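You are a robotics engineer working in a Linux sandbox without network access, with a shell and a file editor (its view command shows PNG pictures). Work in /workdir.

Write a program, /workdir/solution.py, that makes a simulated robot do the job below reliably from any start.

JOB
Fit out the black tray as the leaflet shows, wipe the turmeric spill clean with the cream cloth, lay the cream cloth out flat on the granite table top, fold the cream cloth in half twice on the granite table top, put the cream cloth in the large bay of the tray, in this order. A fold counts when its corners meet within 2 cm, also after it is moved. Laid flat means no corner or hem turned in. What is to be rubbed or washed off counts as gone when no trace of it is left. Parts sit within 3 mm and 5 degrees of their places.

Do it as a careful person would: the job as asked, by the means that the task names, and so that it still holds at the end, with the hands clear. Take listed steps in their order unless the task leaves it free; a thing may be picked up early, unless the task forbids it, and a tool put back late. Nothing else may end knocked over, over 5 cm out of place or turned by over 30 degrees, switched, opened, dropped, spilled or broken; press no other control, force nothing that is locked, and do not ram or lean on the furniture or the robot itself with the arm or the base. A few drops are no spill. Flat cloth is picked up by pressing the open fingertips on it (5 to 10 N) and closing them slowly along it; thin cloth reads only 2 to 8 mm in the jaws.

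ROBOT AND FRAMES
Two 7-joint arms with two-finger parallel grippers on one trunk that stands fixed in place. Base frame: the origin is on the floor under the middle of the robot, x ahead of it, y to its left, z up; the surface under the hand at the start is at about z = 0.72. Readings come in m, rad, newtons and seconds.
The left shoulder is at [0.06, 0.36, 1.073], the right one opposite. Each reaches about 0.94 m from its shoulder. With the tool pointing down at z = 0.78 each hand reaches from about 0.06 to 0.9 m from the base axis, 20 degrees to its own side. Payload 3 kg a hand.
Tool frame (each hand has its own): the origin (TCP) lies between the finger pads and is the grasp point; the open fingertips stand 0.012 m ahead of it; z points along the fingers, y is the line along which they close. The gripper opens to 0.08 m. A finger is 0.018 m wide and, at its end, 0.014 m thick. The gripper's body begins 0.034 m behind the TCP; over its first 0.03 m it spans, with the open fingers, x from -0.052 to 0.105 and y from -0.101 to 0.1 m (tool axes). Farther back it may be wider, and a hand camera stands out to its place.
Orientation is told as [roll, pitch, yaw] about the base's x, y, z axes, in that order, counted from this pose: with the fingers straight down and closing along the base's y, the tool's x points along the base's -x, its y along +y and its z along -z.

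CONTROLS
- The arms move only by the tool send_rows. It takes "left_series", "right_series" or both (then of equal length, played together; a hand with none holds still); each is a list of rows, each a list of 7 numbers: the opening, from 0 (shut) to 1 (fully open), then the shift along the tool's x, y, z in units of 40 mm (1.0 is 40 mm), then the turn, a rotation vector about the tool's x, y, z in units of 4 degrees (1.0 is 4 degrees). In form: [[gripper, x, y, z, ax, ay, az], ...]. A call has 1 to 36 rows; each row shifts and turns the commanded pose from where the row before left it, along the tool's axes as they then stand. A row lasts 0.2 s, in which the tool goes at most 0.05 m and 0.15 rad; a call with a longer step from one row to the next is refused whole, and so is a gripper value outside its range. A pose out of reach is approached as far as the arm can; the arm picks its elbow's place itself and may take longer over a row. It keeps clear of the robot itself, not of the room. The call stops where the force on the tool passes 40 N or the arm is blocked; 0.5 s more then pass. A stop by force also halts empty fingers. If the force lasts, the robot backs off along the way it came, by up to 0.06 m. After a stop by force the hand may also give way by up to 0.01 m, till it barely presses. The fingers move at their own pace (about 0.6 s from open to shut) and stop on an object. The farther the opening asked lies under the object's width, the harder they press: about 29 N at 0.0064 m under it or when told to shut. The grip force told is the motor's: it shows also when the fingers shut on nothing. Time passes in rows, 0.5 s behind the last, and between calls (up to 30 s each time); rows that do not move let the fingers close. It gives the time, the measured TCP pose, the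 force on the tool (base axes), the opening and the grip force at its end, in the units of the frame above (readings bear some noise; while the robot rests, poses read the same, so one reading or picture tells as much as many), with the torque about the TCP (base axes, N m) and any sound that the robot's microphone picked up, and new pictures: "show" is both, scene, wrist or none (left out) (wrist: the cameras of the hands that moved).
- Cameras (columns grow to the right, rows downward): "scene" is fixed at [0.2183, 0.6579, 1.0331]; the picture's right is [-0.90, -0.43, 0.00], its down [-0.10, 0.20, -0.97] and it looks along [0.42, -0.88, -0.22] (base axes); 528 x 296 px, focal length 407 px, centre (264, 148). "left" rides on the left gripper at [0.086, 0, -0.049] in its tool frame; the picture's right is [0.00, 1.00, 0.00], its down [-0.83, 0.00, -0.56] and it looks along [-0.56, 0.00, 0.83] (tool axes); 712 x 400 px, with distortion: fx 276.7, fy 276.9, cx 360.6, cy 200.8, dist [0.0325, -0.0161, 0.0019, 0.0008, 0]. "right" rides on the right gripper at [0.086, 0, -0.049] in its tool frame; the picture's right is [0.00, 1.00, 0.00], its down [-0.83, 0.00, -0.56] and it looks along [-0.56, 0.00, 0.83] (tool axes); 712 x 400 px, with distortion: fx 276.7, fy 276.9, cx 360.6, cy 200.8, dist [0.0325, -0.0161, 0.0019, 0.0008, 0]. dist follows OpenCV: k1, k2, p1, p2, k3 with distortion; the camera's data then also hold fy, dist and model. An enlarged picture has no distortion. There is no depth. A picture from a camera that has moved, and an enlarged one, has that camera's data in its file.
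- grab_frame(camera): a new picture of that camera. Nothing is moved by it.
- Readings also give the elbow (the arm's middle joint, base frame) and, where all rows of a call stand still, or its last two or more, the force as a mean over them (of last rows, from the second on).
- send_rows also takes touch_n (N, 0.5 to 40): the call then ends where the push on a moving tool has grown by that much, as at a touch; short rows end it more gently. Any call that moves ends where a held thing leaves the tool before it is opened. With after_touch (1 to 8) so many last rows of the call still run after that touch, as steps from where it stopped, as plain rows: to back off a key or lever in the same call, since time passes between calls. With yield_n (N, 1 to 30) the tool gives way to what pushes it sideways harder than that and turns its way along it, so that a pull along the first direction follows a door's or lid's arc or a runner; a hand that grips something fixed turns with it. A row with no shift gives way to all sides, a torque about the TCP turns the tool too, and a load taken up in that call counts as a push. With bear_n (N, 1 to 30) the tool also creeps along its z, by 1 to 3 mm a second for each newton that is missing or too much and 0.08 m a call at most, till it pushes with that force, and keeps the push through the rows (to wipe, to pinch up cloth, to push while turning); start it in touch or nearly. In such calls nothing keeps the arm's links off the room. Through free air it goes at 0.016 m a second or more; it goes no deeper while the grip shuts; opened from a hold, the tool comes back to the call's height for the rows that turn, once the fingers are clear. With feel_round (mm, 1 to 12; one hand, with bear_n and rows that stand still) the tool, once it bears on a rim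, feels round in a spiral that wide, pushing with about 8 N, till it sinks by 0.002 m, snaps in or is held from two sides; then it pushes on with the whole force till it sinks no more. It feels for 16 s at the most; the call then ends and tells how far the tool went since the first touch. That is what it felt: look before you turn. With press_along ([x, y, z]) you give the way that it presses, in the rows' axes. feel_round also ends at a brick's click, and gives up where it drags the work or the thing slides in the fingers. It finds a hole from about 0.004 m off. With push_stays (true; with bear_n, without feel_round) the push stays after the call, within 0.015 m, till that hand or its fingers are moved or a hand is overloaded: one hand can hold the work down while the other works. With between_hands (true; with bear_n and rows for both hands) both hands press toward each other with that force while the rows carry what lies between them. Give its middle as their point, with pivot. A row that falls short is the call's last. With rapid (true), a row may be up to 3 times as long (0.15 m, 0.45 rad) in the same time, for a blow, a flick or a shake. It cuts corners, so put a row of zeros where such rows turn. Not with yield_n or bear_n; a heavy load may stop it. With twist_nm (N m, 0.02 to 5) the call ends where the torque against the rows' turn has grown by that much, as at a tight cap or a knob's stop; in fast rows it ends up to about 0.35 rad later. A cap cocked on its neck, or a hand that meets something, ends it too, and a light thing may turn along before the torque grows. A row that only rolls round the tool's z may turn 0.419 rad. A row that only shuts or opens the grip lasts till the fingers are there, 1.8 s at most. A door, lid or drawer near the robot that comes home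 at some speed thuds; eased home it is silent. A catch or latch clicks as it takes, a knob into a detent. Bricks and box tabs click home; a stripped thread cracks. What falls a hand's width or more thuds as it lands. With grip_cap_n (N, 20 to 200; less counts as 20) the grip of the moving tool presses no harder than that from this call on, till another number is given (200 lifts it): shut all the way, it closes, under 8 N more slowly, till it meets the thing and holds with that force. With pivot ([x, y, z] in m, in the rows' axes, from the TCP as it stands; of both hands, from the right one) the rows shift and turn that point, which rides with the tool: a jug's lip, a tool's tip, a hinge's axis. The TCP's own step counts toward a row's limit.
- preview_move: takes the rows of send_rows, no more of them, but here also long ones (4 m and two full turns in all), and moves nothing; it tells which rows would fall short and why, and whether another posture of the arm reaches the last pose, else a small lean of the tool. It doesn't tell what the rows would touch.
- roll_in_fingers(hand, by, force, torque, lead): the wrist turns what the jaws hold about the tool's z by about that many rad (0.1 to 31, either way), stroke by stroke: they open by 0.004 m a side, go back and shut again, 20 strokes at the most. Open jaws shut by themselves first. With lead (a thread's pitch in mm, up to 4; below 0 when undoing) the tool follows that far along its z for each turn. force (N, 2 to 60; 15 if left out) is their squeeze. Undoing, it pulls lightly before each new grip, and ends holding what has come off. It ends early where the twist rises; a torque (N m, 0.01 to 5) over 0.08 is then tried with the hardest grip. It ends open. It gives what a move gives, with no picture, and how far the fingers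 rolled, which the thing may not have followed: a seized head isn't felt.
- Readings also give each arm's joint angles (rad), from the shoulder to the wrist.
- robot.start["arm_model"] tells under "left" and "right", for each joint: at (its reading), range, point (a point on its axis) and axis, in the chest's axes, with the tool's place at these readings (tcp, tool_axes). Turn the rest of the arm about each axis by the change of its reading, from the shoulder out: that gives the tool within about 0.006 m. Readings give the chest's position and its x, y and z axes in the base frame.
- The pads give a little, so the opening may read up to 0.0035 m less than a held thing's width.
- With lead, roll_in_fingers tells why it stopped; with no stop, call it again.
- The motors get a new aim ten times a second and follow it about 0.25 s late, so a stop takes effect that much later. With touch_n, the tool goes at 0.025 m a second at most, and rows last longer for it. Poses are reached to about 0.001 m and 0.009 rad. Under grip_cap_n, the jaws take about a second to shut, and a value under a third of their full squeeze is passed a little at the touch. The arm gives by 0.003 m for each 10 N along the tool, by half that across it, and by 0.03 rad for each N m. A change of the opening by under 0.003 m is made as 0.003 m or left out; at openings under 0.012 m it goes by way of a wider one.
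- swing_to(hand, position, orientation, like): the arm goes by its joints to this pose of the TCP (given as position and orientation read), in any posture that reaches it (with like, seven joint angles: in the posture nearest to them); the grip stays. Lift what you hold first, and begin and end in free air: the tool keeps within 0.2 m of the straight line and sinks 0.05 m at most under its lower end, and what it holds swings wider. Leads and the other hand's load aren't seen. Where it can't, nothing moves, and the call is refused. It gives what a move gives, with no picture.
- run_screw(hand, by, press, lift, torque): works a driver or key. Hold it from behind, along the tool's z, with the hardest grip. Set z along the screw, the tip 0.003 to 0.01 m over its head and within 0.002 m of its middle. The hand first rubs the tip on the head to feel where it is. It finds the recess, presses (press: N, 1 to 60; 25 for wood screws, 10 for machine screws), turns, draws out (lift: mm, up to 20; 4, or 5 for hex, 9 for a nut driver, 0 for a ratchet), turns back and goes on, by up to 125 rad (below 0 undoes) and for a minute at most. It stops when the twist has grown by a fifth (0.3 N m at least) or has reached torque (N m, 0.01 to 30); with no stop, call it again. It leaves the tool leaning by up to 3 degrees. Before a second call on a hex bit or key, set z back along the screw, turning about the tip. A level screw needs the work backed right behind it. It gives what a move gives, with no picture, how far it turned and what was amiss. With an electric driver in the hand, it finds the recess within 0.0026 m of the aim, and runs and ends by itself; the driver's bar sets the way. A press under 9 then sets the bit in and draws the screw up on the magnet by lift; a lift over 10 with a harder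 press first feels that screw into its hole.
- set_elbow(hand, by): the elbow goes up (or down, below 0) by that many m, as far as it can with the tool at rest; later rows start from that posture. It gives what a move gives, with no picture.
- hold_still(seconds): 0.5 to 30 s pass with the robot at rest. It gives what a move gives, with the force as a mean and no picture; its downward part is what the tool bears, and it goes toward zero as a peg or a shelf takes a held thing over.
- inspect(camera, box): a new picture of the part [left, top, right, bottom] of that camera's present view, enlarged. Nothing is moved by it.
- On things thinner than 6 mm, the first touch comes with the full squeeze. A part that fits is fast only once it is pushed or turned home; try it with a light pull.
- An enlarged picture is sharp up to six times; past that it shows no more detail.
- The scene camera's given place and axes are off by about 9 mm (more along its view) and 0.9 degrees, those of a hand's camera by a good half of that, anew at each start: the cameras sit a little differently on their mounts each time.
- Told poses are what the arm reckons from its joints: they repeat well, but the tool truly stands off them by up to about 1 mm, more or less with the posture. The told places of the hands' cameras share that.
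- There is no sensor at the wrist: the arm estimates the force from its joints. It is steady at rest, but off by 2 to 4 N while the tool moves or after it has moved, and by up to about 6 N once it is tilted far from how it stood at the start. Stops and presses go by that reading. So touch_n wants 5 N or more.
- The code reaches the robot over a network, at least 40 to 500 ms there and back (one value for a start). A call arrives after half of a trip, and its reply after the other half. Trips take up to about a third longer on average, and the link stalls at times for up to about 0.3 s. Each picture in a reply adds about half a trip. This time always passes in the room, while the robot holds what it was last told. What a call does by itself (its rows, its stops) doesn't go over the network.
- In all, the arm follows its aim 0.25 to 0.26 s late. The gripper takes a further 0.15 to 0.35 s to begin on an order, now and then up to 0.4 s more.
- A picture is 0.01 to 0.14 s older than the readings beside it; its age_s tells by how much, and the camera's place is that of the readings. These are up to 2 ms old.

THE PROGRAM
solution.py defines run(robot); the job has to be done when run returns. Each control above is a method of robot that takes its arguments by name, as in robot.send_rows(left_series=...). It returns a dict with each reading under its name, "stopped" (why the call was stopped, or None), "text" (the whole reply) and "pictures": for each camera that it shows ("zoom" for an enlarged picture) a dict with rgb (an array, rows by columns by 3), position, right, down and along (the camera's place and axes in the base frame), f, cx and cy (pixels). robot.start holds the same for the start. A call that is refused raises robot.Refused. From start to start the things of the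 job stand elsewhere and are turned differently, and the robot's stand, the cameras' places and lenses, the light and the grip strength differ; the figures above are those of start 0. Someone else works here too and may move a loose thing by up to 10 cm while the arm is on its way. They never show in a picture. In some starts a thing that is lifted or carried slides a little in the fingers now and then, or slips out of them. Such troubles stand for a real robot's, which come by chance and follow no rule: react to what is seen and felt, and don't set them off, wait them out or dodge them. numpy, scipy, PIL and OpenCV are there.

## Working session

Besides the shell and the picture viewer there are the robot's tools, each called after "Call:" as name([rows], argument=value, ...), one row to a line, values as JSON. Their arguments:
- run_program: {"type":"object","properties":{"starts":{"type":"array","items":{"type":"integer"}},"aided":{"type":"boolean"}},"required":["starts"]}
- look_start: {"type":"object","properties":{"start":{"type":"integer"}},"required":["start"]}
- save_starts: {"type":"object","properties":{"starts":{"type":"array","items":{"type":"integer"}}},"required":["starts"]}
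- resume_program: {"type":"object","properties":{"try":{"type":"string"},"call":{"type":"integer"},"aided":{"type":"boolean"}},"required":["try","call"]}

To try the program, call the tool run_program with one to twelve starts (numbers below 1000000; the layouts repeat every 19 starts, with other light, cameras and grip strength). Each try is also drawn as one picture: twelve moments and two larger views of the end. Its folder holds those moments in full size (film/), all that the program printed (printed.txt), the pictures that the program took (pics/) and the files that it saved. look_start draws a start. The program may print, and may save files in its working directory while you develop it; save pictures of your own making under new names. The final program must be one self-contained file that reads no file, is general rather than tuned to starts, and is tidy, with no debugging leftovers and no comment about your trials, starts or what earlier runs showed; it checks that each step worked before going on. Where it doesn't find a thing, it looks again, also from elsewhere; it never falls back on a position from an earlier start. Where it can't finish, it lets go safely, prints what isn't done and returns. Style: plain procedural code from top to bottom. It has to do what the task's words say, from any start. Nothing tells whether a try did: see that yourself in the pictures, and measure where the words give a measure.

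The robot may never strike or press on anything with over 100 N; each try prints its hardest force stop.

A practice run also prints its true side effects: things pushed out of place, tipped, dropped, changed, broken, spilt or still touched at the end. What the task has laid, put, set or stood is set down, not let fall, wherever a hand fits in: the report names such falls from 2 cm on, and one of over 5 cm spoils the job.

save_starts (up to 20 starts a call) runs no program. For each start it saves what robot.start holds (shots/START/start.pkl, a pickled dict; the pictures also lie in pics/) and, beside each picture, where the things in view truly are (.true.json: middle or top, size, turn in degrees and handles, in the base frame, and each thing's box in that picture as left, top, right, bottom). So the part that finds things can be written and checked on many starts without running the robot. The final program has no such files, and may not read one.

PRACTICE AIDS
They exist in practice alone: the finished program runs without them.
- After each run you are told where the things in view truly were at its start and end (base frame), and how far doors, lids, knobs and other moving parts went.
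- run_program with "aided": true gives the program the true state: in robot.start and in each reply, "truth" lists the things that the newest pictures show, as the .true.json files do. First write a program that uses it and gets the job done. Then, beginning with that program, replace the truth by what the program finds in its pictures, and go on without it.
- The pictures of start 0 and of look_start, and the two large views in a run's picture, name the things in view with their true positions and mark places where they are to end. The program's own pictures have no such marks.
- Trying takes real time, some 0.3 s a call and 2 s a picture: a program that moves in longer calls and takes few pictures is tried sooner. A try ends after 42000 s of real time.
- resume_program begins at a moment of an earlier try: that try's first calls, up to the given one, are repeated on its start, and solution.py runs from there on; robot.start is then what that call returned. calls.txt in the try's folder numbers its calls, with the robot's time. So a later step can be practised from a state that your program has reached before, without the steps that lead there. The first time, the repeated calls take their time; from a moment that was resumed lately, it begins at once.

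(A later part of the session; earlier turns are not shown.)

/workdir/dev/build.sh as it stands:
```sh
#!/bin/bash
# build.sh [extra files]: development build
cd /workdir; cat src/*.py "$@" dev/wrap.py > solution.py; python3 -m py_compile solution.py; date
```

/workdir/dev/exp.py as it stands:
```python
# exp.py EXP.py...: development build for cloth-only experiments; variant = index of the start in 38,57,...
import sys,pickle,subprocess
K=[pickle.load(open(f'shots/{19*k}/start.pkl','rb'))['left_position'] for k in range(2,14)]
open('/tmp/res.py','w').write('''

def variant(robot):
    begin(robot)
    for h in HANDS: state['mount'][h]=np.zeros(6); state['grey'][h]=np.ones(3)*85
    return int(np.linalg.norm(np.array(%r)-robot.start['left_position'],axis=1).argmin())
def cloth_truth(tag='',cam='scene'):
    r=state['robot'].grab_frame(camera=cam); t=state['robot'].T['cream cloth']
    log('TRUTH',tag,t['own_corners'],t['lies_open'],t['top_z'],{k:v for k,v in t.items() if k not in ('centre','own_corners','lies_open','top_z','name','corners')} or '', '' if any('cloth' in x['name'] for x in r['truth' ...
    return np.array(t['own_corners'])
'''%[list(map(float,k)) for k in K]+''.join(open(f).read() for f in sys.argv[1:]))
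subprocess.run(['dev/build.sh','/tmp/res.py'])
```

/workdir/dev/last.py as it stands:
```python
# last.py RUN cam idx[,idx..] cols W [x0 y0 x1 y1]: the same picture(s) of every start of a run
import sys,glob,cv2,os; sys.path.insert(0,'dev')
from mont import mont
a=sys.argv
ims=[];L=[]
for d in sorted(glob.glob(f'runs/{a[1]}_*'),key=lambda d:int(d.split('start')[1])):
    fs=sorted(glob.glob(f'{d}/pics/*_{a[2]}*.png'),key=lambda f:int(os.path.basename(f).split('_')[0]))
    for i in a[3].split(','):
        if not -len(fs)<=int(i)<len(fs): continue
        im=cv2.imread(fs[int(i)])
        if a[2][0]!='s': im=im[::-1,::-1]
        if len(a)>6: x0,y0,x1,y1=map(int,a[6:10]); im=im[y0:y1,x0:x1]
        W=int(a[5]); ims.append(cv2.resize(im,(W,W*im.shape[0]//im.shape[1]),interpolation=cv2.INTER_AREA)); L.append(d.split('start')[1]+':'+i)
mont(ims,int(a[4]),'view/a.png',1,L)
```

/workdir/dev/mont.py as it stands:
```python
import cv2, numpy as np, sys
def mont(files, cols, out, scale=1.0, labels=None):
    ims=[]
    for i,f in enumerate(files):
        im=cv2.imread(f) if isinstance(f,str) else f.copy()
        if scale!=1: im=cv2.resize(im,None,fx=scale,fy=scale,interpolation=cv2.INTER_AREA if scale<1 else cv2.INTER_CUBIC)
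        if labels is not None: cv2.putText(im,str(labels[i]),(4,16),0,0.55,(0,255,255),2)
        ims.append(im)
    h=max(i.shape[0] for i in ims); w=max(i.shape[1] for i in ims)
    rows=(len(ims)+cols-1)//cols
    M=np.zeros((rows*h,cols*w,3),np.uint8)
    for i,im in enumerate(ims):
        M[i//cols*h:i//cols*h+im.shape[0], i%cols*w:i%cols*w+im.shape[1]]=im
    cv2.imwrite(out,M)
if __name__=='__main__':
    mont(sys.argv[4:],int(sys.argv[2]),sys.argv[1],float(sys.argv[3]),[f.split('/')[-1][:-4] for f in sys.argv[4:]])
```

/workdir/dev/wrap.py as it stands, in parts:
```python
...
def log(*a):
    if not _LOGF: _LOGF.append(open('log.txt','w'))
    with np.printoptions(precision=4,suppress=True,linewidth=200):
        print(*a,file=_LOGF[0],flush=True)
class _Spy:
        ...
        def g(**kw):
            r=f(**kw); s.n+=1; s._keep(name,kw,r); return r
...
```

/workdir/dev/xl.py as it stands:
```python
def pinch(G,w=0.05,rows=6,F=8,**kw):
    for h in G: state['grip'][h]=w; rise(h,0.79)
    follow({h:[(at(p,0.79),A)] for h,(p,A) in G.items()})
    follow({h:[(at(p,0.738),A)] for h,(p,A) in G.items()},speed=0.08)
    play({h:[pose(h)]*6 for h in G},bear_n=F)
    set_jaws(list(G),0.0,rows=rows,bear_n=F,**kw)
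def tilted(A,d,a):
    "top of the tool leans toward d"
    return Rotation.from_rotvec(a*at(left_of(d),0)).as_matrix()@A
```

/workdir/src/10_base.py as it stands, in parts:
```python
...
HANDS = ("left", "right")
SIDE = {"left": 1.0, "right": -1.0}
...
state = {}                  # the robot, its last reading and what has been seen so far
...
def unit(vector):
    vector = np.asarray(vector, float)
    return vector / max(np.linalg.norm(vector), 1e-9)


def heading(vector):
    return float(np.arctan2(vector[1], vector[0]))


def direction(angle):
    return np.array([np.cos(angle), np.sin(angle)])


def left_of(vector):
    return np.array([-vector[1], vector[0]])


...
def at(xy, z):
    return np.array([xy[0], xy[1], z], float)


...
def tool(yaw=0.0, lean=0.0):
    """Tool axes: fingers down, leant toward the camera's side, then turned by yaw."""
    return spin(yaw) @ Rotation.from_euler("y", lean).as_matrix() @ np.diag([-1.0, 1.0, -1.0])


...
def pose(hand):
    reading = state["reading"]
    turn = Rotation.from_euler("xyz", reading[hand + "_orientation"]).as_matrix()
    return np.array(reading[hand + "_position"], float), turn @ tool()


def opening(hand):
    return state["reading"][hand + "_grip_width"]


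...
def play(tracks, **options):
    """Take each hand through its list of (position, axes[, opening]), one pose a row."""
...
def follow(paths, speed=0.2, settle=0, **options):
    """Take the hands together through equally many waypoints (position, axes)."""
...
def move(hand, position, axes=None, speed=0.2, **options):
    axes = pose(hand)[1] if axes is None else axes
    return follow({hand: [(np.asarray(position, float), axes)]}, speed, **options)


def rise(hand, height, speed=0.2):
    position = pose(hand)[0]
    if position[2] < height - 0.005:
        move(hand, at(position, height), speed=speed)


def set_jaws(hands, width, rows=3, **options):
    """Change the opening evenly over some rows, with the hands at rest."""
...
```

Call:
run_program(starts=[38,57,76,95,114,133,152,171,190,209,228,247], aided=true)

```text
start 38: the program ran to its end; ended at 41 s after 24 calls; force stops 0; side effects: none; picture: runs/012_start38/film.png
truly, at the start (base frame, m): yellow rack middle [0.742, -0.272, 0.734], turned -100.0 degrees; white soap tub middle [0.706, -0.069, 0.742], turned -57.0 degrees; green scourer middle [0.601, -0.287, 0.73], turned 88.0 degrees; cream cloth middle [0.582, 0.195, 0.725], its own corners [[0.594, 0.227, 0.725], [0.382, 0.143, 0.724], [0.515, 0.233, 0.722], [0.785, 0.244, 0.721]], 57% lying open; turmeric spill middle [0.59, -0.15, 0.72], turned -90.0 degrees; granite table top top [0.65, -0.15, 0.72], turned -90.0 degrees; large bay of the tray top [0.603, -0.485, 0.724], turned -90.0 degrees; black tray middle [0.645, -0.485, 0.733], turned -90.0 degrees
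truly, at the end (base frame, m): yellow rack middle [0.742, -0.272, 0.734], turned -100.0 degrees; white soap tub middle [0.706, -0.069, 0.742], turned -57.0 degrees; green scourer middle [0.601, -0.287, 0.73], turned 88.0 degrees; cream cloth middle [0.584, 0.197, 0.725], its own corners [[0.596, 0.223, 0.725], [0.385, 0.148, 0.724], [0.515, 0.234, 0.722], [0.786, 0.244, 0.721]], 57% lying open; turmeric spill middle [0.59, -0.15, 0.72], turned -90.0 degrees; granite table top top [0.65, -0.15, 0.72], turned -90.0 degrees; large bay of the tray top [0.603, -0.485, 0.724], turned -90.0 degrees; black tray middle [0.645, -0.485, 0.733], turned -90.0 degrees

start 57: the program ran to its end; ended at 38 s after 24 calls; force stops 0; side effects: none; picture: runs/012_start57/film.png
truly, at the start (base frame, m): yellow rack middle [0.742, -0.272, 0.734], turned -100.0 degrees; white soap tub middle [0.706, -0.069, 0.742], turned -57.0 degrees; green scourer middle [0.601, -0.287, 0.73], turned 88.0 degrees; cream cloth middle [0.582, 0.195, 0.725], its own corners [[0.594, 0.227, 0.725], [0.382, 0.143, 0.724], [0.515, 0.233, 0.722], [0.785, 0.244, 0.721]], 57% lying open; turmeric spill middle [0.59, -0.15, 0.72], turned -90.0 degrees; granite table top top [0.65, -0.15, 0.72], turned -90.0 degrees; large bay of the tray top [0.602, -0.485, 0.724], turned -90.0 degrees; black tray middle [0.645, -0.485, 0.733], turned -90.0 degrees
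truly, at the end (base frame, m): yellow rack middle [0.742, -0.272, 0.734], turned -100.0 degrees; white soap tub middle [0.706, -0.069, 0.742], turned -57.0 degrees; green scourer middle [0.601, -0.287, 0.73], turned 88.0 degrees; cream cloth middle [0.584, 0.196, 0.725], its own corners [[0.596, 0.223, 0.725], [0.386, 0.148, 0.724], [0.516, 0.233, 0.722], [0.786, 0.244, 0.721]], 57% lying open; turmeric spill middle [0.59, -0.15, 0.72], turned -90.0 degrees; granite table top top [0.65, -0.15, 0.72], turned -90.0 degrees; large bay of the tray top [0.602, -0.485, 0.724], turned -90.0 degrees; black tray middle [0.645, -0.485, 0.733], turned -90.0 degrees

start 76: the program ran to its end; ended at 40 s after 24 calls; force stops 0; side effects: none; picture: runs/012_start76/film.png
truly, at the start (base frame, m): yellow rack middle [0.742, -0.272, 0.734], turned -100.0 degrees; white soap tub middle [0.706, -0.069, 0.742], turned -57.0 degrees; green scourer middle [0.601, -0.287, 0.73], turned 88.0 degrees; cream cloth middle [0.582, 0.195, 0.725], its own corners [[0.594, 0.227, 0.725], [0.382, 0.143, 0.724], [0.515, 0.233, 0.722], [0.785, 0.244, 0.721]], 57% lying open; turmeric spill middle [0.59, -0.15, 0.72], turned -90.0 degrees; granite table top top [0.65, -0.15, 0.72], turned -90.0 degrees; large bay of the tray top [0.603, -0.485, 0.724], turned -90.0 degrees; black tray middle [0.645, -0.485, 0.733], turned -90.0 degrees
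truly, at the end (base frame, m): yellow rack middle [0.742, -0.272, 0.734], turned -100.0 degrees; white soap tub middle [0.706, -0.069, 0.742], turned -57.0 degrees; green scourer middle [0.601, -0.287, 0.73], turned 88.0 degrees; cream cloth middle [0.583, 0.196, 0.725], its own corners [[0.591, 0.221, 0.727], [0.385, 0.146, 0.724], [0.514, 0.232, 0.722], [0.785, 0.244, 0.721]], 57% lying open; turmeric spill middle [0.59, -0.15, 0.72], turned -90.0 degrees; granite table top top [0.65, -0.15, 0.72], turned -90.0 degrees; large bay of the tray top [0.603, -0.485, 0.724], turned -90.0 degrees; black tray middle [0.645, -0.485, 0.733], turned -90.0 degrees

start 95: the program ran to its end; ended at 35 s after 24 calls; force stops 0; side effects: none; picture: runs/012_start95/film.png
truly, at the start (base frame, m): yellow rack middle [0.742, -0.272, 0.734], turned -100.0 degrees; white soap tub middle [0.706, -0.069, 0.742], turned -57.0 degrees; green scourer middle [0.601, -0.287, 0.73], turned 88.0 degrees; cream cloth middle [0.582, 0.195, 0.725], its own corners [[0.594, 0.227, 0.725], [0.382, 0.143, 0.724], [0.515, 0.233, 0.722], [0.785, 0.244, 0.721]], 57% lying open; turmeric spill middle [0.59, -0.15, 0.72], turned -90.0 degrees; granite table top top [0.65, -0.15, 0.72], turned -90.0 degrees; large bay of the tray top [0.602, -0.485, 0.724], turned -90.0 degrees; black tray middle [0.645, -0.485, 0.733], turned -90.0 degrees
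truly, at the end (base frame, m): yellow rack middle [0.742, -0.272, 0.734], turned -100.0 degrees; white soap tub middle [0.706, -0.069, 0.742], turned -57.0 degrees; green scourer middle [0.601, -0.287, 0.73], turned 88.0 degrees; cream cloth middle [0.585, 0.196, 0.724], its own corners [[0.594, 0.217, 0.724], [0.387, 0.148, 0.724], [0.516, 0.231, 0.722], [0.786, 0.245, 0.721]], 57% lying open; turmeric spill middle [0.59, -0.15, 0.72], turned -90.0 degrees; granite table top top [0.65, -0.15, 0.72], turned -90.0 degrees; large bay of the tray top [0.602, -0.485, 0.724], turned -90.0 degrees; black tray middle [0.645, -0.485, 0.733], turned -90.0 degrees

start 114: the program ran to its end; ended at 51 s after 24 calls; force stops 0; side effects: none; picture: runs/012_start114/film.png
truly, at the start (base frame, m): yellow rack middle [0.742, -0.272, 0.734], turned -100.0 degrees; white soap tub middle [0.706, -0.069, 0.742], turned -57.0 degrees; green scourer middle [0.601, -0.287, 0.73], turned 88.0 degrees; cream cloth middle [0.582, 0.195, 0.725], its own corners [[0.594, 0.227, 0.725], [0.382, 0.143, 0.724], [0.515, 0.233, 0.722], [0.785, 0.244, 0.721]], 57% lying open; turmeric spill middle [0.59, -0.15, 0.72], turned -90.0 degrees; granite table top top [0.65, -0.15, 0.72], turned -90.0 degrees; large bay of the tray top [0.603, -0.485, 0.724], turned -90.0 degrees; black tray middle [0.645, -0.485, 0.733], turned -90.0 degrees; leaflet middle [0.934, -0.135, 0.853], turned -96.0 degrees
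truly, at the end (base frame, m): yellow rack middle [0.742, -0.272, 0.734], turned -100.0 degrees; white soap tub middle [0.706, -0.069, 0.742], turned -57.0 degrees; green scourer middle [0.601, -0.287, 0.73], turned 88.0 degrees; cream cloth middle [0.557, 0.131, 0.726], its own corners [[0.551, 0.223, 0.723], [0.375, 0.057, 0.724], [0.497, 0.139, 0.725], [0.738, 0.219, 0.725]], 58% lying open; turmeric spill middle [0.59, -0.15, 0.72], turned -90.0 degrees; granite table top top [0.65, -0.15, 0.72], turned -90.0 degrees; large bay of the tray top [0.603, -0.485, 0.724], turned -90.0 degrees; black tray middle [0.645, -0.485, 0.733], turned -90.0 degrees

start 133: the program ran to its end; ended at 56 s after 24 calls; force stops 0; side effects: none; picture: runs/012_start133/film.png
truly, at the start (base frame, m): yellow rack middle [0.742, -0.272, 0.734], turned -100.0 degrees; white soap tub middle [0.706, -0.069, 0.742], turned -57.0 degrees; green scourer middle [0.601, -0.287, 0.73], turned 88.0 degrees; cream cloth middle [0.582, 0.195, 0.725], its own corners [[0.594, 0.227, 0.725], [0.382, 0.143, 0.724], [0.515, 0.233, 0.722], [0.785, 0.244, 0.721]], 57% lying open; turmeric spill middle [0.59, -0.15, 0.72], turned -90.0 degrees; granite table top top [0.65, -0.15, 0.72], turned -90.0 degrees; large bay of the tray top [0.602, -0.485, 0.724], turned -90.0 degrees; black tray middle [0.645, -0.485, 0.733], turned -90.0 degrees; leaflet middle [0.934, -0.135, 0.853], turned -96.0 degrees
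truly, at the end (base frame, m): yellow rack middle [0.742, -0.272, 0.734], turned -100.0 degrees; white soap tub middle [0.706, -0.069, 0.742], turned -57.0 degrees; green scourer middle [0.601, -0.287, 0.73], turned 88.0 degrees; cream cloth middle [0.613, 0.049, 0.729], its own corners [[0.639, 0.021, 0.73], [0.459, 0.036, 0.724], [0.604, 0.057, 0.741], [0.71, 0.189, 0.721]], 40% lying open; turmeric spill middle [0.59, -0.15, 0.72], turned -90.0 degrees; granite table top top [0.65, -0.15, 0.72], turned -90.0 degrees; large bay of the tray top [0.602, -0.485, 0.724], turned -90.0 degrees; black tray middle [0.645, -0.485, 0.733], turned -90.0 degrees

start 152: the program ran to its end; ended at 48 s after 24 calls; force stops 0; side effects: none; picture: runs/012_start152/film.png
truly, at the start (base frame, m): yellow rack middle [0.742, -0.272, 0.734], turned -100.0 degrees; white soap tub middle [0.706, -0.069, 0.742], turned -57.0 degrees; green scourer middle [0.601, -0.287, 0.73], turned 88.0 degrees; cream cloth middle [0.582, 0.195, 0.725], its own corners [[0.594, 0.227, 0.725], [0.382, 0.143, 0.724], [0.515, 0.233, 0.722], [0.785, 0.244, 0.721]], 57% lying open; turmeric spill middle [0.59, -0.15, 0.72], turned -90.0 degrees; granite table top top [0.65, -0.15, 0.72], turned -90.0 degrees; large bay of the tray top [0.603, -0.485, 0.724], turned -90.0 degrees; black tray middle [0.645, -0.485, 0.733], turned -90.0 degrees
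truly, at the end (base frame, m): yellow rack middle [0.742, -0.272, 0.734], turned -100.0 degrees; white soap tub middle [0.706, -0.069, 0.742], turned -57.0 degrees; green scourer middle [0.601, -0.287, 0.73], turned 88.0 degrees; cream cloth middle [0.569, 0.286, 0.725], its own corners [[0.579, 0.341, 0.722], [0.382, 0.201, 0.724], [0.495, 0.313, 0.722], [0.763, 0.359, 0.721]], 57% lying open; turmeric spill middle [0.59, -0.15, 0.72], turned -90.0 degrees; granite table top top [0.65, -0.15, 0.72], turned -90.0 degrees; large bay of the tray top [0.603, -0.485, 0.724], turned -90.0 degrees; black tray middle [0.645, -0.485, 0.733], turned -90.0 degrees

start 171: the program ran to its end; ended at 53 s after 24 calls; force stops 0; side effects: none; picture: runs/012_start171/film.png
truly, at the start (base frame, m): yellow rack middle [0.742, -0.272, 0.734], turned -100.0 degrees; white soap tub middle [0.706, -0.069, 0.742], turned -57.0 degrees; green scourer middle [0.601, -0.287, 0.73], turned 88.0 degrees; cream cloth middle [0.582, 0.195, 0.725], its own corners [[0.594, 0.227, 0.725], [0.382, 0.143, 0.724], [0.515, 0.233, 0.722], [0.785, 0.244, 0.721]], 57% lying open; turmeric spill middle [0.59, -0.15, 0.72], turned -90.0 degrees; granite table top top [0.65, -0.15, 0.72], turned -90.0 degrees; large bay of the tray top [0.602, -0.485, 0.724], turned -90.0 degrees; black tray middle [0.645, -0.485, 0.733], turned -90.0 degrees
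truly, at the end (base frame, m): yellow rack middle [0.742, -0.272, 0.734], turned -100.0 degrees; white soap tub middle [0.706, -0.069, 0.742], turned -57.0 degrees; green scourer middle [0.601, -0.287, 0.73], turned 88.0 degrees; cream cloth middle [0.552, 0.164, 0.73], its own corners [[0.584, 0.18, 0.728], [0.391, 0.109, 0.724], [0.518, 0.171, 0.728], [0.641, 0.302, 0.721]], 46% lying open; turmeric spill middle [0.59, -0.15, 0.72], turned -90.0 degrees; granite table top top [0.65, -0.15, 0.72], turned -90.0 degrees; large bay of the tray top [0.602, -0.485, 0.724], turned -90.0 degrees; black tray middle [0.645, -0.485, 0.733], turned -90.0 degrees

start 190: the program ran to its end; ended at 43 s after 24 calls; force stops 0; side effects: none; picture: runs/012_start190/film.png
truly, at the start (base frame, m): yellow rack middle [0.742, -0.272, 0.734], turned -100.0 degrees; white soap tub middle [0.706, -0.069, 0.742], turned -57.0 degrees; green scourer middle [0.601, -0.287, 0.73], turned 88.0 degrees; cream cloth middle [0.582, 0.195, 0.725], its own corners [[0.594, 0.227, 0.725], [0.382, 0.143, 0.724], [0.515, 0.233, 0.722], [0.785, 0.244, 0.721]], 57% lying open; turmeric spill middle [0.59, -0.15, 0.72], turned -90.0 degrees; granite table top top [0.65, -0.15, 0.72], turned -90.0 degrees; large bay of the tray top [0.603, -0.485, 0.724], turned -90.0 degrees; black tray middle [0.645, -0.485, 0.733], turned -90.0 degrees
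truly, at the end (base frame, m): yellow rack middle [0.742, -0.272, 0.734], turned -100.0 degrees; white soap tub middle [0.706, -0.069, 0.742], turned -57.0 degrees; green scourer middle [0.601, -0.287, 0.73], turned 88.0 degrees; cream cloth middle [0.596, 0.116, 0.724], its own corners [[0.603, 0.17, 0.722], [0.388, 0.094, 0.724], [0.615, 0.028, 0.724], [0.712, 0.212, 0.721]], 69% lying open; turmeric spill middle [0.59, -0.15, 0.72], turned -90.0 degrees; granite table top top [0.65, -0.15, 0.72], turned -90.0 degrees; large bay of the tray top [0.603, -0.485, 0.724], turned -90.0 degrees; black tray middle [0.645, -0.485, 0.733], turned -90.0 degrees

start 209: the program ran to its end; ended at 57 s after 24 calls; force stops 0; side effects: none; picture: runs/012_start209/film.png
truly, at the start (base frame, m): yellow rack middle [0.742, -0.272, 0.734], turned -100.0 degrees; white soap tub middle [0.706, -0.069, 0.742], turned -57.0 degrees; green scourer middle [0.601, -0.287, 0.73], turned 88.0 degrees; cream cloth middle [0.582, 0.195, 0.725], its own corners [[0.594, 0.227, 0.725], [0.382, 0.143, 0.724], [0.515, 0.233, 0.722], [0.785, 0.244, 0.721]], 57% lying open; turmeric spill middle [0.59, -0.15, 0.72], turned -90.0 degrees; granite table top top [0.65, -0.15, 0.72], turned -90.0 degrees; large bay of the tray top [0.603, -0.485, 0.724], turned -90.0 degrees; black tray middle [0.645, -0.485, 0.733], turned -90.0 degrees
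truly, at the end (base frame, m): yellow rack middle [0.742, -0.272, 0.734], turned -100.0 degrees; white soap tub middle [0.706, -0.069, 0.742], turned -57.0 degrees; green scourer middle [0.601, -0.287, 0.73], turned 88.0 degrees; cream cloth middle [0.592, 0.149, 0.724], its own corners [[0.598, 0.196, 0.722], [0.387, 0.138, 0.724], [0.606, 0.017, 0.755], [0.696, 0.244, 0.723]], 69% lying open; turmeric spill middle [0.59, -0.15, 0.72], turned -90.0 degrees; granite table top top [0.65, -0.15, 0.72], turned -90.0 degrees; large bay of the tray top [0.603, -0.485, 0.724], turned -90.0 degrees; black tray middle [0.645, -0.485, 0.733], turned -90.0 degrees

start 228: the program ran to its end; ended at 39 s after 24 calls; force stops 0; side effects: none; picture: runs/012_start228/film.png
truly, at the start (base frame, m): yellow rack middle [0.742, -0.272, 0.734], turned -100.0 degrees; white soap tub middle [0.706, -0.069, 0.742], turned -57.0 degrees; green scourer middle [0.601, -0.287, 0.73], turned 88.0 degrees; cream cloth middle [0.582, 0.195, 0.725], its own corners [[0.594, 0.227, 0.725], [0.382, 0.143, 0.724], [0.515, 0.233, 0.722], [0.785, 0.244, 0.721]], 57% lying open; turmeric spill middle [0.59, -0.15, 0.72], turned -90.0 degrees; granite table top top [0.65, -0.15, 0.72], turned -90.0 degrees; large bay of the tray top [0.603, -0.485, 0.724], turned -90.0 degrees; black tray middle [0.645, -0.485, 0.733], turned -90.0 degrees
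truly, at the end (base frame, m): yellow rack middle [0.742, -0.272, 0.734], turned -100.0 degrees; white soap tub middle [0.706, -0.069, 0.742], turned -57.0 degrees; green scourer middle [0.601, -0.287, 0.73], turned 88.0 degrees; cream cloth middle [0.565, 0.243, 0.723], its own corners [[0.513, 0.423, 0.721], [0.367, 0.194, 0.724], [0.504, 0.278, 0.722], [0.774, 0.271, 0.721]], 68% lying open; turmeric spill middle [0.59, -0.15, 0.72], turned -90.0 degrees; granite table top top [0.65, -0.15, 0.72], turned -90.0 degrees; large bay of the tray top [0.603, -0.485, 0.724], turned -90.0 degrees; black tray middle [0.645, -0.485, 0.733], turned -90.0 degrees

start 247: the program ran to its end; ended at 49 s after 24 calls; force stops 0; side effects: none; picture: runs/012_start247/film.png
truly, at the start (base frame, m): yellow rack middle [0.742, -0.272, 0.734], turned -100.0 degrees; white soap tub middle [0.706, -0.069, 0.742], turned -57.0 degrees; green scourer middle [0.601, -0.287, 0.73], turned 88.0 degrees; cream cloth middle [0.582, 0.195, 0.725], its own corners [[0.594, 0.227, 0.725], [0.382, 0.143, 0.724], [0.515, 0.233, 0.722], [0.785, 0.244, 0.721]], 57% lying open; turmeric spill middle [0.59, -0.15, 0.72], turned -90.0 degrees; granite table top top [0.65, -0.15, 0.72], turned -90.0 degrees; large bay of the tray top [0.603, -0.485, 0.724], turned -90.0 degrees; black tray middle [0.645, -0.485, 0.733], turned -90.0 degrees
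truly, at the end (base frame, m): yellow rack middle [0.742, -0.272, 0.734], turned -100.0 degrees; white soap tub middle [0.706, -0.069, 0.742], turned -57.0 degrees; green scourer middle [0.601, -0.287, 0.73], turned 88.0 degrees; cream cloth middle [0.579, 0.188, 0.724], its own corners [[0.587, 0.219, 0.722], [0.381, 0.147, 0.724], [0.5, 0.167, 0.722], [0.759, 0.267, 0.721]], 60% lying open; turmeric spill middle [0.59, -0.15, 0.72], turned -90.0 degrees; granite table top top [0.65, -0.15, 0.72], turned -90.0 degrees; large bay of the tray top [0.603, -0.485, 0.724], turned -90.0 degrees; black tray middle [0.645, -0.485, 0.733], turned -90.0 degrees
```

```bash
cd /workdir; cat > dev/g.sh <<'EOF'
#!/bin/bash
# g.sh RUN PATTERN [width]
for d in $(ls -d runs/$1_* | sort -t t -k3 -n); do echo "== ${d#*start}"; grep -E "$2" $d/log.txt | sed "s/send_//; s/{'box.*}//" | cut -c1-${3:-150}; done
EOF
chmod +x dev/g.sh; dev/g.sh 012 "VARIANT|WIDTH|free|stopped|Error"; python3 dev/last.py 012 l 2,-1 8 220 156 60 556 400
```

```text
== 38
VARIANT 0 0.03 0.016 4 0 0
WIDTH 0.0
TRUTH free [[0.595, 0.227, 0.726], [0.385, 0.146, 0.724], [0.516, 0.232, 0.722], [0.786, 0.244, 0.721]] 0.57 0.746  
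WIDTH 0.0
TRUTH free [[0.596, 0.223, 0.725], [0.385, 0.148, 0.724], [0.515, 0.234, 0.722], [0.786, 0.244, 0.721]] 0.57 0.747  
== 57
VARIANT 1 0.03 0.016 8 0 0.5
WIDTH 0.0
TRUTH free [[0.595, 0.227, 0.726], [0.386, 0.147, 0.724], [0.517, 0.232, 0.722], [0.785, 0.244, 0.721]] 0.57 0.746  
WIDTH 0.0
TRUTH free [[0.596, 0.223, 0.725], [0.386, 0.148, 0.724], [0.516, 0.233, 0.722], [0.786, 0.244, 0.721]] 0.57 0.747  
== 76
VARIANT 2 0.033 0.024 3 0 0
WIDTH 0.0
TRUTH free [[0.594, 0.227, 0.726], [0.385, 0.146, 0.724], [0.515, 0.232, 0.722], [0.784, 0.245, 0.721]] 0.57 0.746  
WIDTH 0.0
TRUTH free [[0.591, 0.221, 0.727], [0.385, 0.146, 0.724], [0.514, 0.232, 0.722], [0.785, 0.244, 0.721]] 0.57 0.747  
== 95
VARIANT 3 0.033 0.024 8 0 0.5
WIDTH 0.0
TRUTH free [[0.596, 0.227, 0.726], [0.387, 0.148, 0.724], [0.517, 0.231, 0.722], [0.786, 0.245, 0.721]] 0.57 0.745  
WIDTH 0.0
TRUTH free [[0.594, 0.217, 0.724], [0.387, 0.148, 0.724], [0.516, 0.231, 0.722], [0.786, 0.245, 0.721]] 0.57 0.746  
== 114
VARIANT 4 0.038 0.035 3 0 0
WIDTH 0.0055
TRUTH free [[0.65, 0.038, 0.73], [0.454, 0.016, 0.724], [0.586, 0.051, 0.738], [0.721, 0.188, 0.721]] 0.45 0.774  
WIDTH 0.0022
TRUTH free [[0.551, 0.223, 0.723], [0.375, 0.057, 0.724], [0.497, 0.139, 0.725], [0.738, 0.219, 0.725]] 0.58 0.748  
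== 133
VARIANT 5 0.038 0.035 8 0 0.5
WIDTH 0.0069
TRUTH free [[0.646, 0.029, 0.729], [0.461, 0.043, 0.724], [0.593, 0.057, 0.748], [0.707, 0.198, 0.721]] 0.41 0.777  
WIDTH 0.0
TRUTH free [[0.639, 0.021, 0.73], [0.459, 0.036, 0.724], [0.604, 0.057, 0.741], [0.71, 0.189, 0.721]] 0.4 0.754  
== 152
VARIANT 6 0.045 0.05 5 0 0
WIDTH 0.0
TRUTH free [[0.595, 0.227, 0.725], [0.387, 0.148, 0.724], [0.518, 0.232, 0.722], [0.786, 0.244, 0.721]] 0.57 0.746  
WIDTH 0.0032
TRUTH free [[0.579, 0.341, 0.722], [0.382, 0.201, 0.724], [0.495, 0.313, 0.722], [0.763, 0.359, 0.721]] 0.57 0.749  
== 171
VARIANT 7 0.045 0.05 12 0 0.5
WIDTH 0.0073
TRUTH free [[0.656, 0.054, 0.724], [0.469, 0.093, 0.724], [0.605, 0.063, 0.75], [0.697, 0.185, 0.721]] 0.4 0.777  
WIDTH 0.0063
TRUTH free [[0.584, 0.18, 0.728], [0.391, 0.109, 0.724], [0.518, 0.171, 0.728], [0.641, 0.302, 0.721]] 0.46 0.763  
== 190
VARIANT 8 0.01 0.04 3 0 0
WIDTH 0.0065
TRUTH free [[0.598, 0.172, 0.722], [0.388, 0.094, 0.724], [0.615, 0.028, 0.724], [0.712, 0.213, 0.721]] 0.7 0.753  
WIDTH 0.0
TRUTH free [[0.603, 0.17, 0.722], [0.388, 0.094, 0.724], [0.615, 0.028, 0.724], [0.712, 0.212, 0.721]] 0.69 0.753  
== 209
VARIANT 9 0.01 0.04 8 0.0 0.5
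WIDTH 0.0078
TRUTH free [[0.59, 0.206, 0.722], [0.386, 0.13, 0.724], [0.605, 0.021, 0.755], [0.695, 0.244, 0.722]] 0.7 0.755  
WIDTH 0.0
TRUTH free [[0.598, 0.196, 0.722], [0.387, 0.138, 0.724], [0.606, 0.017, 0.755], [0.696, 0.244, 0.723]] 0.69 0.755  
== 228
VARIANT 10 0.01 0.04 5 0.02 0
WIDTH 0.0
TRUTH free [[0.594, 0.227, 0.725], [0.382, 0.143, 0.724], [0.515, 0.233, 0.722], [0.785, 0.244, 0.721]] 0.57 0.749  
WIDTH 0.0018
TRUTH free [[0.513, 0.423, 0.721], [0.367, 0.194, 0.724], [0.504, 0.278, 0.722], [0.774, 0.271, 0.721]] 0.68 0.744  
== 247
VARIANT 11 0.005 0.024 5 0.02 0.5
WIDTH 0.0023
  #6 16.9   L [0.5528, 0.1404, 0.8068] [-0.082, 0.173, -1.575] F[1.6, 0.0, 1.4] w0.0 stopped in row 6 (left hand): the held thing left the tool; the c
TRUTH free [[0.584, 0.223, 0.722], [0.381, 0.145, 0.724], [0.5, 0.167, 0.722], [0.76, 0.267, 0.721]] 0.6 0.748  
WIDTH 0.0
TRUTH free [[0.587, 0.219, 0.722], [0.381, 0.147, 0.724], [0.5, 0.167, 0.722], [0.759, 0.267, 0.721]] 0.6 0.749  
```

View /workdir/view/a.png

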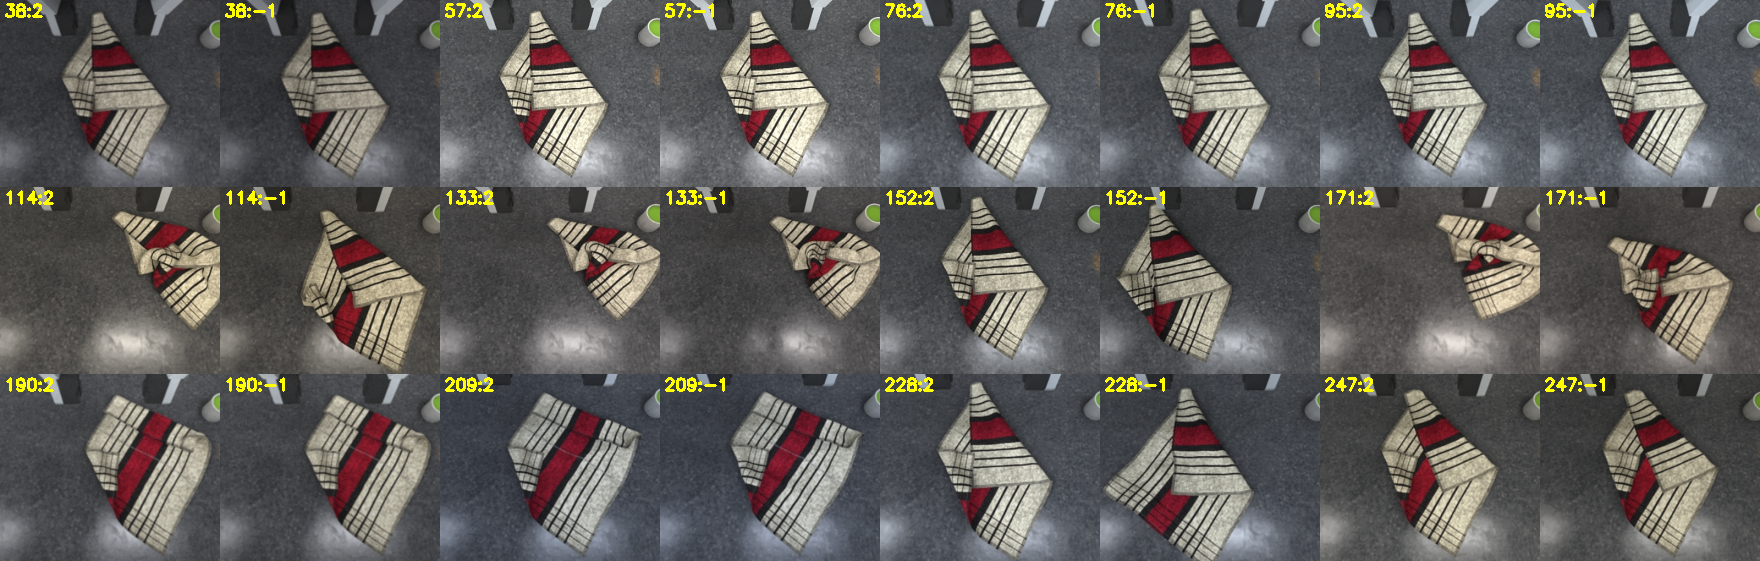

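```bash
cd /workdir && dev/g.sh 012 "bear_n" | sed "s/{'bear_n': /F/" | paste - - - - - | sed 's/  */ /g; s/L \[[0-9.]*, [0-9.]*, /z/g; s/, -\?[0-9.]*\] F\[[-0-9.]*, [-0-9.]*,/ /g'; python3 dev/last.py 012 l 1,3 8 220 156 0 556 300
```

```text
== 38	 #4 7.1 F4} z0.7347] [0.0, -0.002  4.1] w0.0166 	 #5 9.9 F4} z0.7348] [-0.002, 0.002  4.1] w0.0 	 #15 27.7 F4} z0.7348] [0.0, -0.005  6.2] w0.0158 	 #16 31.2 F4} z0.7347] [-0.002, -0.005  4.1] w0.0 
== 57	 #4 6.6 F8} z0.7339] [-0.002, 0.002  8.2] w0.0162 	 #5 8.9 F8} z0.7339] [0.0, 0.0  7.6] w0.0 	 #15 25.5 F8} z0.7342] [-0.002, -0.005  8.1] w0.016 	 #16 28.2 F8} z0.7338] [-0.004, -0.005  8.2] w0.0 
== 76	 #4 7.0 F3} z0.7353] [-0.003, 0.003  3.1] w0.0237 	 #5 10.2 F3} z0.7353] [-0.002, 0.003  3.2] w0.0 	 #15 27.8 F3} z0.7358] [-0.002, 0.0  3.2] w0.0239 	 #16 30.2 F3} z0.7355] [-0.003, 0.0  3.4] w0.0 
== 95	 #4 6.2 F8} z0.7353] [0.002, 0.002  8.0] w0.0241 	 #5 8.8 F8} z0.7354] [-0.002, 0.004  7.3] w0.0 	 #15 24.0 F8} z0.7353] [-0.007, -0.009  7.0] w0.0241 	 #16 27.3 F8} z0.7349] [-0.009, -0.007  8.8] w0.0 
== 114	 #4 7.0 F3} z0.7347] [0.0, -0.004  3.4] w0.0352 	 #5 14.4 F3} z0.7351] [0.0, -0.003  2.6] w0.0055 	 #15 34.6 F3} z0.7383] [0.003, 0.0  1.4] w0.0348 	 #16 38.1 F3} z0.7378] [-0.005, 0.0  1.5] w0.0022 
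== 133	 #4 7.2 F8} z0.7345] [-0.005, -0.002  9.0] w0.0351 	 #5 15.3 F8} z0.7348] [0.002, -0.002  7.8] w0.0069 	 #15 37.3 F8} z0.7385] [-0.002, 0.002  7.4] w0.0348 	 #16 41.1 F8} z0.7382] [0.007, 0.003  7.2] w0.0 
== 152	 #4 7.2 F5} z0.7359] [0.0, 0.004  2.5] w0.0499 	 #5 11.3 F5} z0.7349] [-0.002, 0.004  3.8] w0.0 	 #15 28.9 F5} z0.7352] [0.002, -0.002  5.3] w0.0499 	 #16 38.1 F5} z0.7351] [-0.002, -0.002  4.7] w0.0032 
== 171	 #4 6.2 F12} z0.7348] [0.0, 0.0  12.4] w0.0502 	 #5 15.1 F12} z0.7349] [0.007, 0.0  12.0] w0.0073 	 #15 33.8 F12} z0.7358] [0.005, 0.004  11.3] w0.0496 	 #16 41.6 F12} z0.7358] [0.007, 0.004  12.8] w0.0063 
== 190	 #4 6.4 F3} z0.7344] [0.002, 0.0  2.8] w0.0398 	 #5 9.4 F3} z0.739] [0.0, 0.004  6.5] w0.0065 	 #15 28.6 F3} z0.7384] [0.002, -0.005  1.6] w0.0396 	 #16 31.0 F3} z0.7368] [0.002, -0.005  1.3] w0.0 
== 209	 #4 6.5 F8} z0.7342] [0.012, -0.006  8.2] w0.0398 	 #5 14.7 F8} z0.7372] [0.01, -0.003  8.4] w0.0078 	 #15 33.6 F8} z0.7347] [-0.004, 0.002  8.2] w0.0398 	 #16 42.4 F8} z0.7347] [0.002, 0.007  8.3] w0.0 
== 228	 #4 6.3 F5} z0.7355] [0.019, 0.003  4.3] w0.04 	 #5 8.6 F5} z0.7351] [0.019, 0.003  4.1] w0.0 	 #15 24.8 F5} z0.735] [0.018, -0.002  4.5] w0.04 	 #16 28.4 F5} z0.7347] [0.019, -0.002  5.4] w0.0018 
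== 247	 #4 7.1 F5} z0.7346] [0.021, -0.004  4.9] w0.0238 	 #5 14.9 F5} z0.735] [0.019, -0.009  4.7] w0.0023 	 #15 32.9 F5} z0.7347] [0.018, 0.003  4.1] w0.0239 	 #16 36.7 F5} z0.7347] [0.021, -0.003  5.1] w0.0 
```

View /workdir/view/a.png

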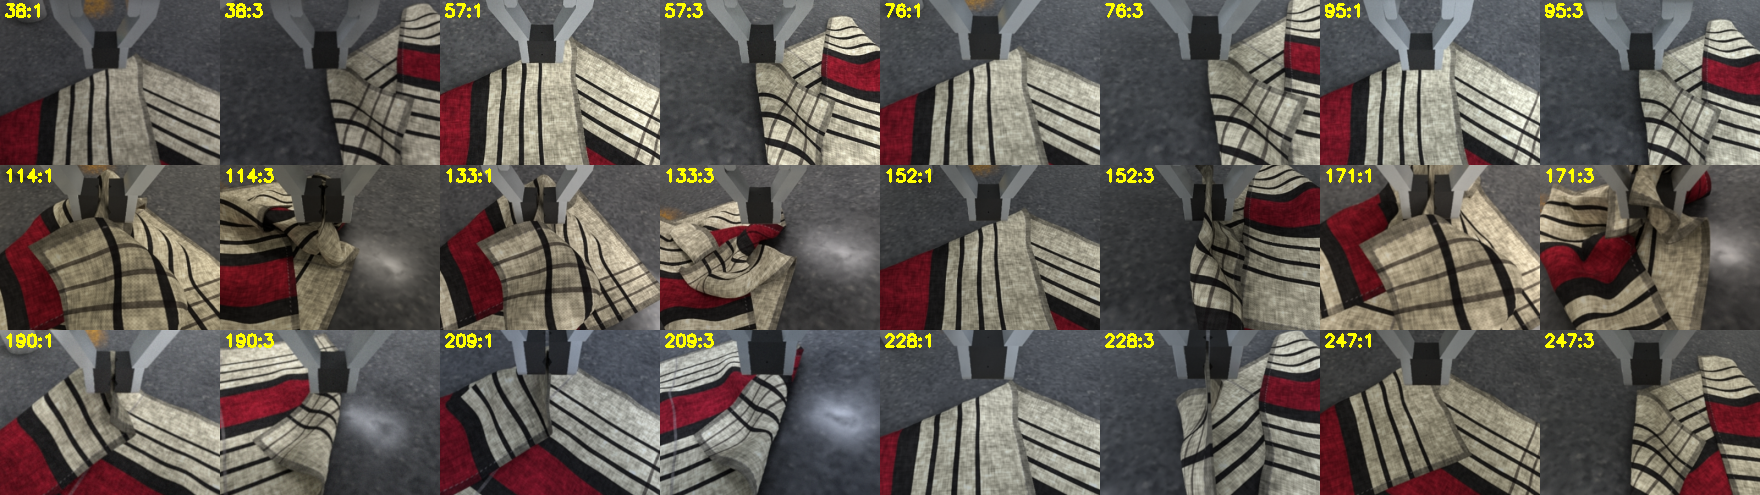

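```bash
cd /workdir && grep -h "left the tool" runs/011*/log.txt | wc -l; which gcc cc g++; cat >> dev/xl.py <<'EOF'
def two(pl,pr,w=0.045,F=8,rows=6):
    "pinch with both hands, closing across the line between them"
    y=heading(pl-pr)-np.pi/2
    pinch({'left':(pl,tool(y-np.pi/2)),'right':(pr,tool(y+np.pi/2))},w,rows,F)
    log('WIDTH',opening('left'),opening('right'))
    return min(opening('left'),opening('right'))>0.001
def bar(P,speed=0.2,settle=0):
    "waypoints (x,y,z,yaw,span,lean toward the cloth's far side)"
    return follow({h:[(at(np.array([x,y])+SIDE[h]*s/2*direction(a+np.pi/2),z),tilted(tool(a-SIDE[h]*np.pi/2),direction(a),l)) for x,y,z,a,s,l in P] for h in HANDS},speed,settle)
def barnow():
    l,r=pose('left')[0],pose('right')[0]; m=(l+r)/2
    return m[0],m[1],m[2],heading(l-r)-np.pi/2,np.linalg.norm(l-r)
def stretch(Y=0.2,lean=-0.3,extra=0.0):
    x,y,z,a,s=barnow(); s+=extra
    bar([(x+0.05*np.cos(a),y+0.05*np.sin(a),0.86,a,s,0),(0.64,Y,1.02,0,s,0)],settle=2); cloth_truth('hang')
    bar([(0.61,Y,0.96,0,s,0),(0.42,Y,0.77,0,s,lean),(0.37,Y,0.745,0,s,lean)])
    set_jaws(HANDS,0.05,rows=2); bar([(0.36,Y,0.83,0,s,0)],0.12)
    follow({'left':[(np.array([0.52,Y+0.03,1.0]),tool(-0.0,0.3))],'right':[(np.array([0.4,-0.25,0.95]),tool(1.2))]},settle=1)
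    return cloth_truth('free','left')[:,:2]
def corners2(l,r,a=0.028,b=0.016):
    e=unit(l-r); n=-left_of(e)
    return l-b*e+a*n,r+b*e+a*n
EOF
cat > dev/x6.py <<'EOF'
def down(h,p,A,z,w=0.0):
    state['grip'][h]=w; rise(h,0.79); move(h,at(p,0.79),A); move(h,at(p,z),speed=0.08,settle=1)
def run(robot):
    v=variant(robot); h='left'
    c=cloth_truth()[:,:2]
    log('VARIANT',v)
    move('left',(0.5,0.3,0.95),tool(-1.2))
    m=(c[1]+c[3])/2; n=left_of(c[3]-m); d=unit(m+n-c[0]); A=tool(heading(d)-np.pi)
    if v<4:
        z,x,w=[(0.737,0.52,0.004),(0.74,0.52,0.03),(0.737,0.55,0.03),(0.737,0.49,0.004)][v]
        p=np.array([x+0.015,0.19]); down(h,p,A,z,w); move(h,at(p+0.2*d,z),speed=0.1); rise(h,0.85)
    elif v<7:
        F=[3,6,4][v-4]
        down('right',np.array([0.43,0.14]),tool(np.pi/2-0.9),0.738,0.004); play({'right':[pose('right')]*5},bear_n=15,push_stays=True)
        p=c[0]+[-0.015,0.012]; down(h,p,tool(-np.pi/2-0.9),0.739,0.004); play({h:[pose(h)]*5},bear_n=F)
        move(h,at(p+[0.08,0.08,0.11][v-4]*d,pose(h)[0][2]),speed=0.06,bear_n=F); cloth_truth('mid',h)
        move(h,at(p+0.18*d,0.742),speed=0.08); rise(h,0.85); rise('right',0.8)
    elif v<10:
        p,w,z=[((0.53,0.232),0.04,0.737),((0.56,0.235),0.04,0.736),((0.50,0.232),0.04,0.738)][v-7]; p=np.array(p)
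        down(h,p,tool(0),z,w); set_jaws([h],0.0,rows=3); log('WIDTH',opening(h)); cloth_truth('mid',h)
        follow({h:[(at(p+0.05*d,0.78),tool(0)),(at(p+0.12*d,0.75),tool(0))]},speed=0.12); set_jaws([h],0.04,rows=1); rise(h,0.85)
    else:
        V=np.array([0.516,0.065]); e=unit(V-c[1]); n=left_of(e)
        if two(c[1]+0.015*e+0.028*n,V+[-0.01,0.0][v-10]*e+0.028*n): stretch(0.25)
    if v<10: move('left',(0.52,0.33,0.98),tool(-1.57,0.3))
    c=cloth_truth('opened','left')[:,:2]
    if np.linalg.norm(c[0]-c[1])>0.28:
        l,r=(c[0],c[1]) if heading(c[0]-c[1])>-0.2 else (c[1],c[0])
        if v<10 and two(*corners2(l,r)): stretch(0.2,[0,-0.3][v%2])
        robot.inspect(camera='left',box=[100,0,612,330])
EOF
python3 dev/exp.py dev/xl.py dev/x6.py
```

```text
0
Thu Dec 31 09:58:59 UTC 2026which: no gcc in (/usr/local/sbin:/usr/local/bin:/usr/sbin:/usr/bin:/sbin:/bin)
which: no cc in (/usr/local/sbin:/usr/local/bin:/usr/sbin:/usr/bin:/sbin:/bin)
which: no g++ in (/usr/local/sbin:/usr/local/bin:/usr/sbin:/usr/bin:/sbin:/bin)
```

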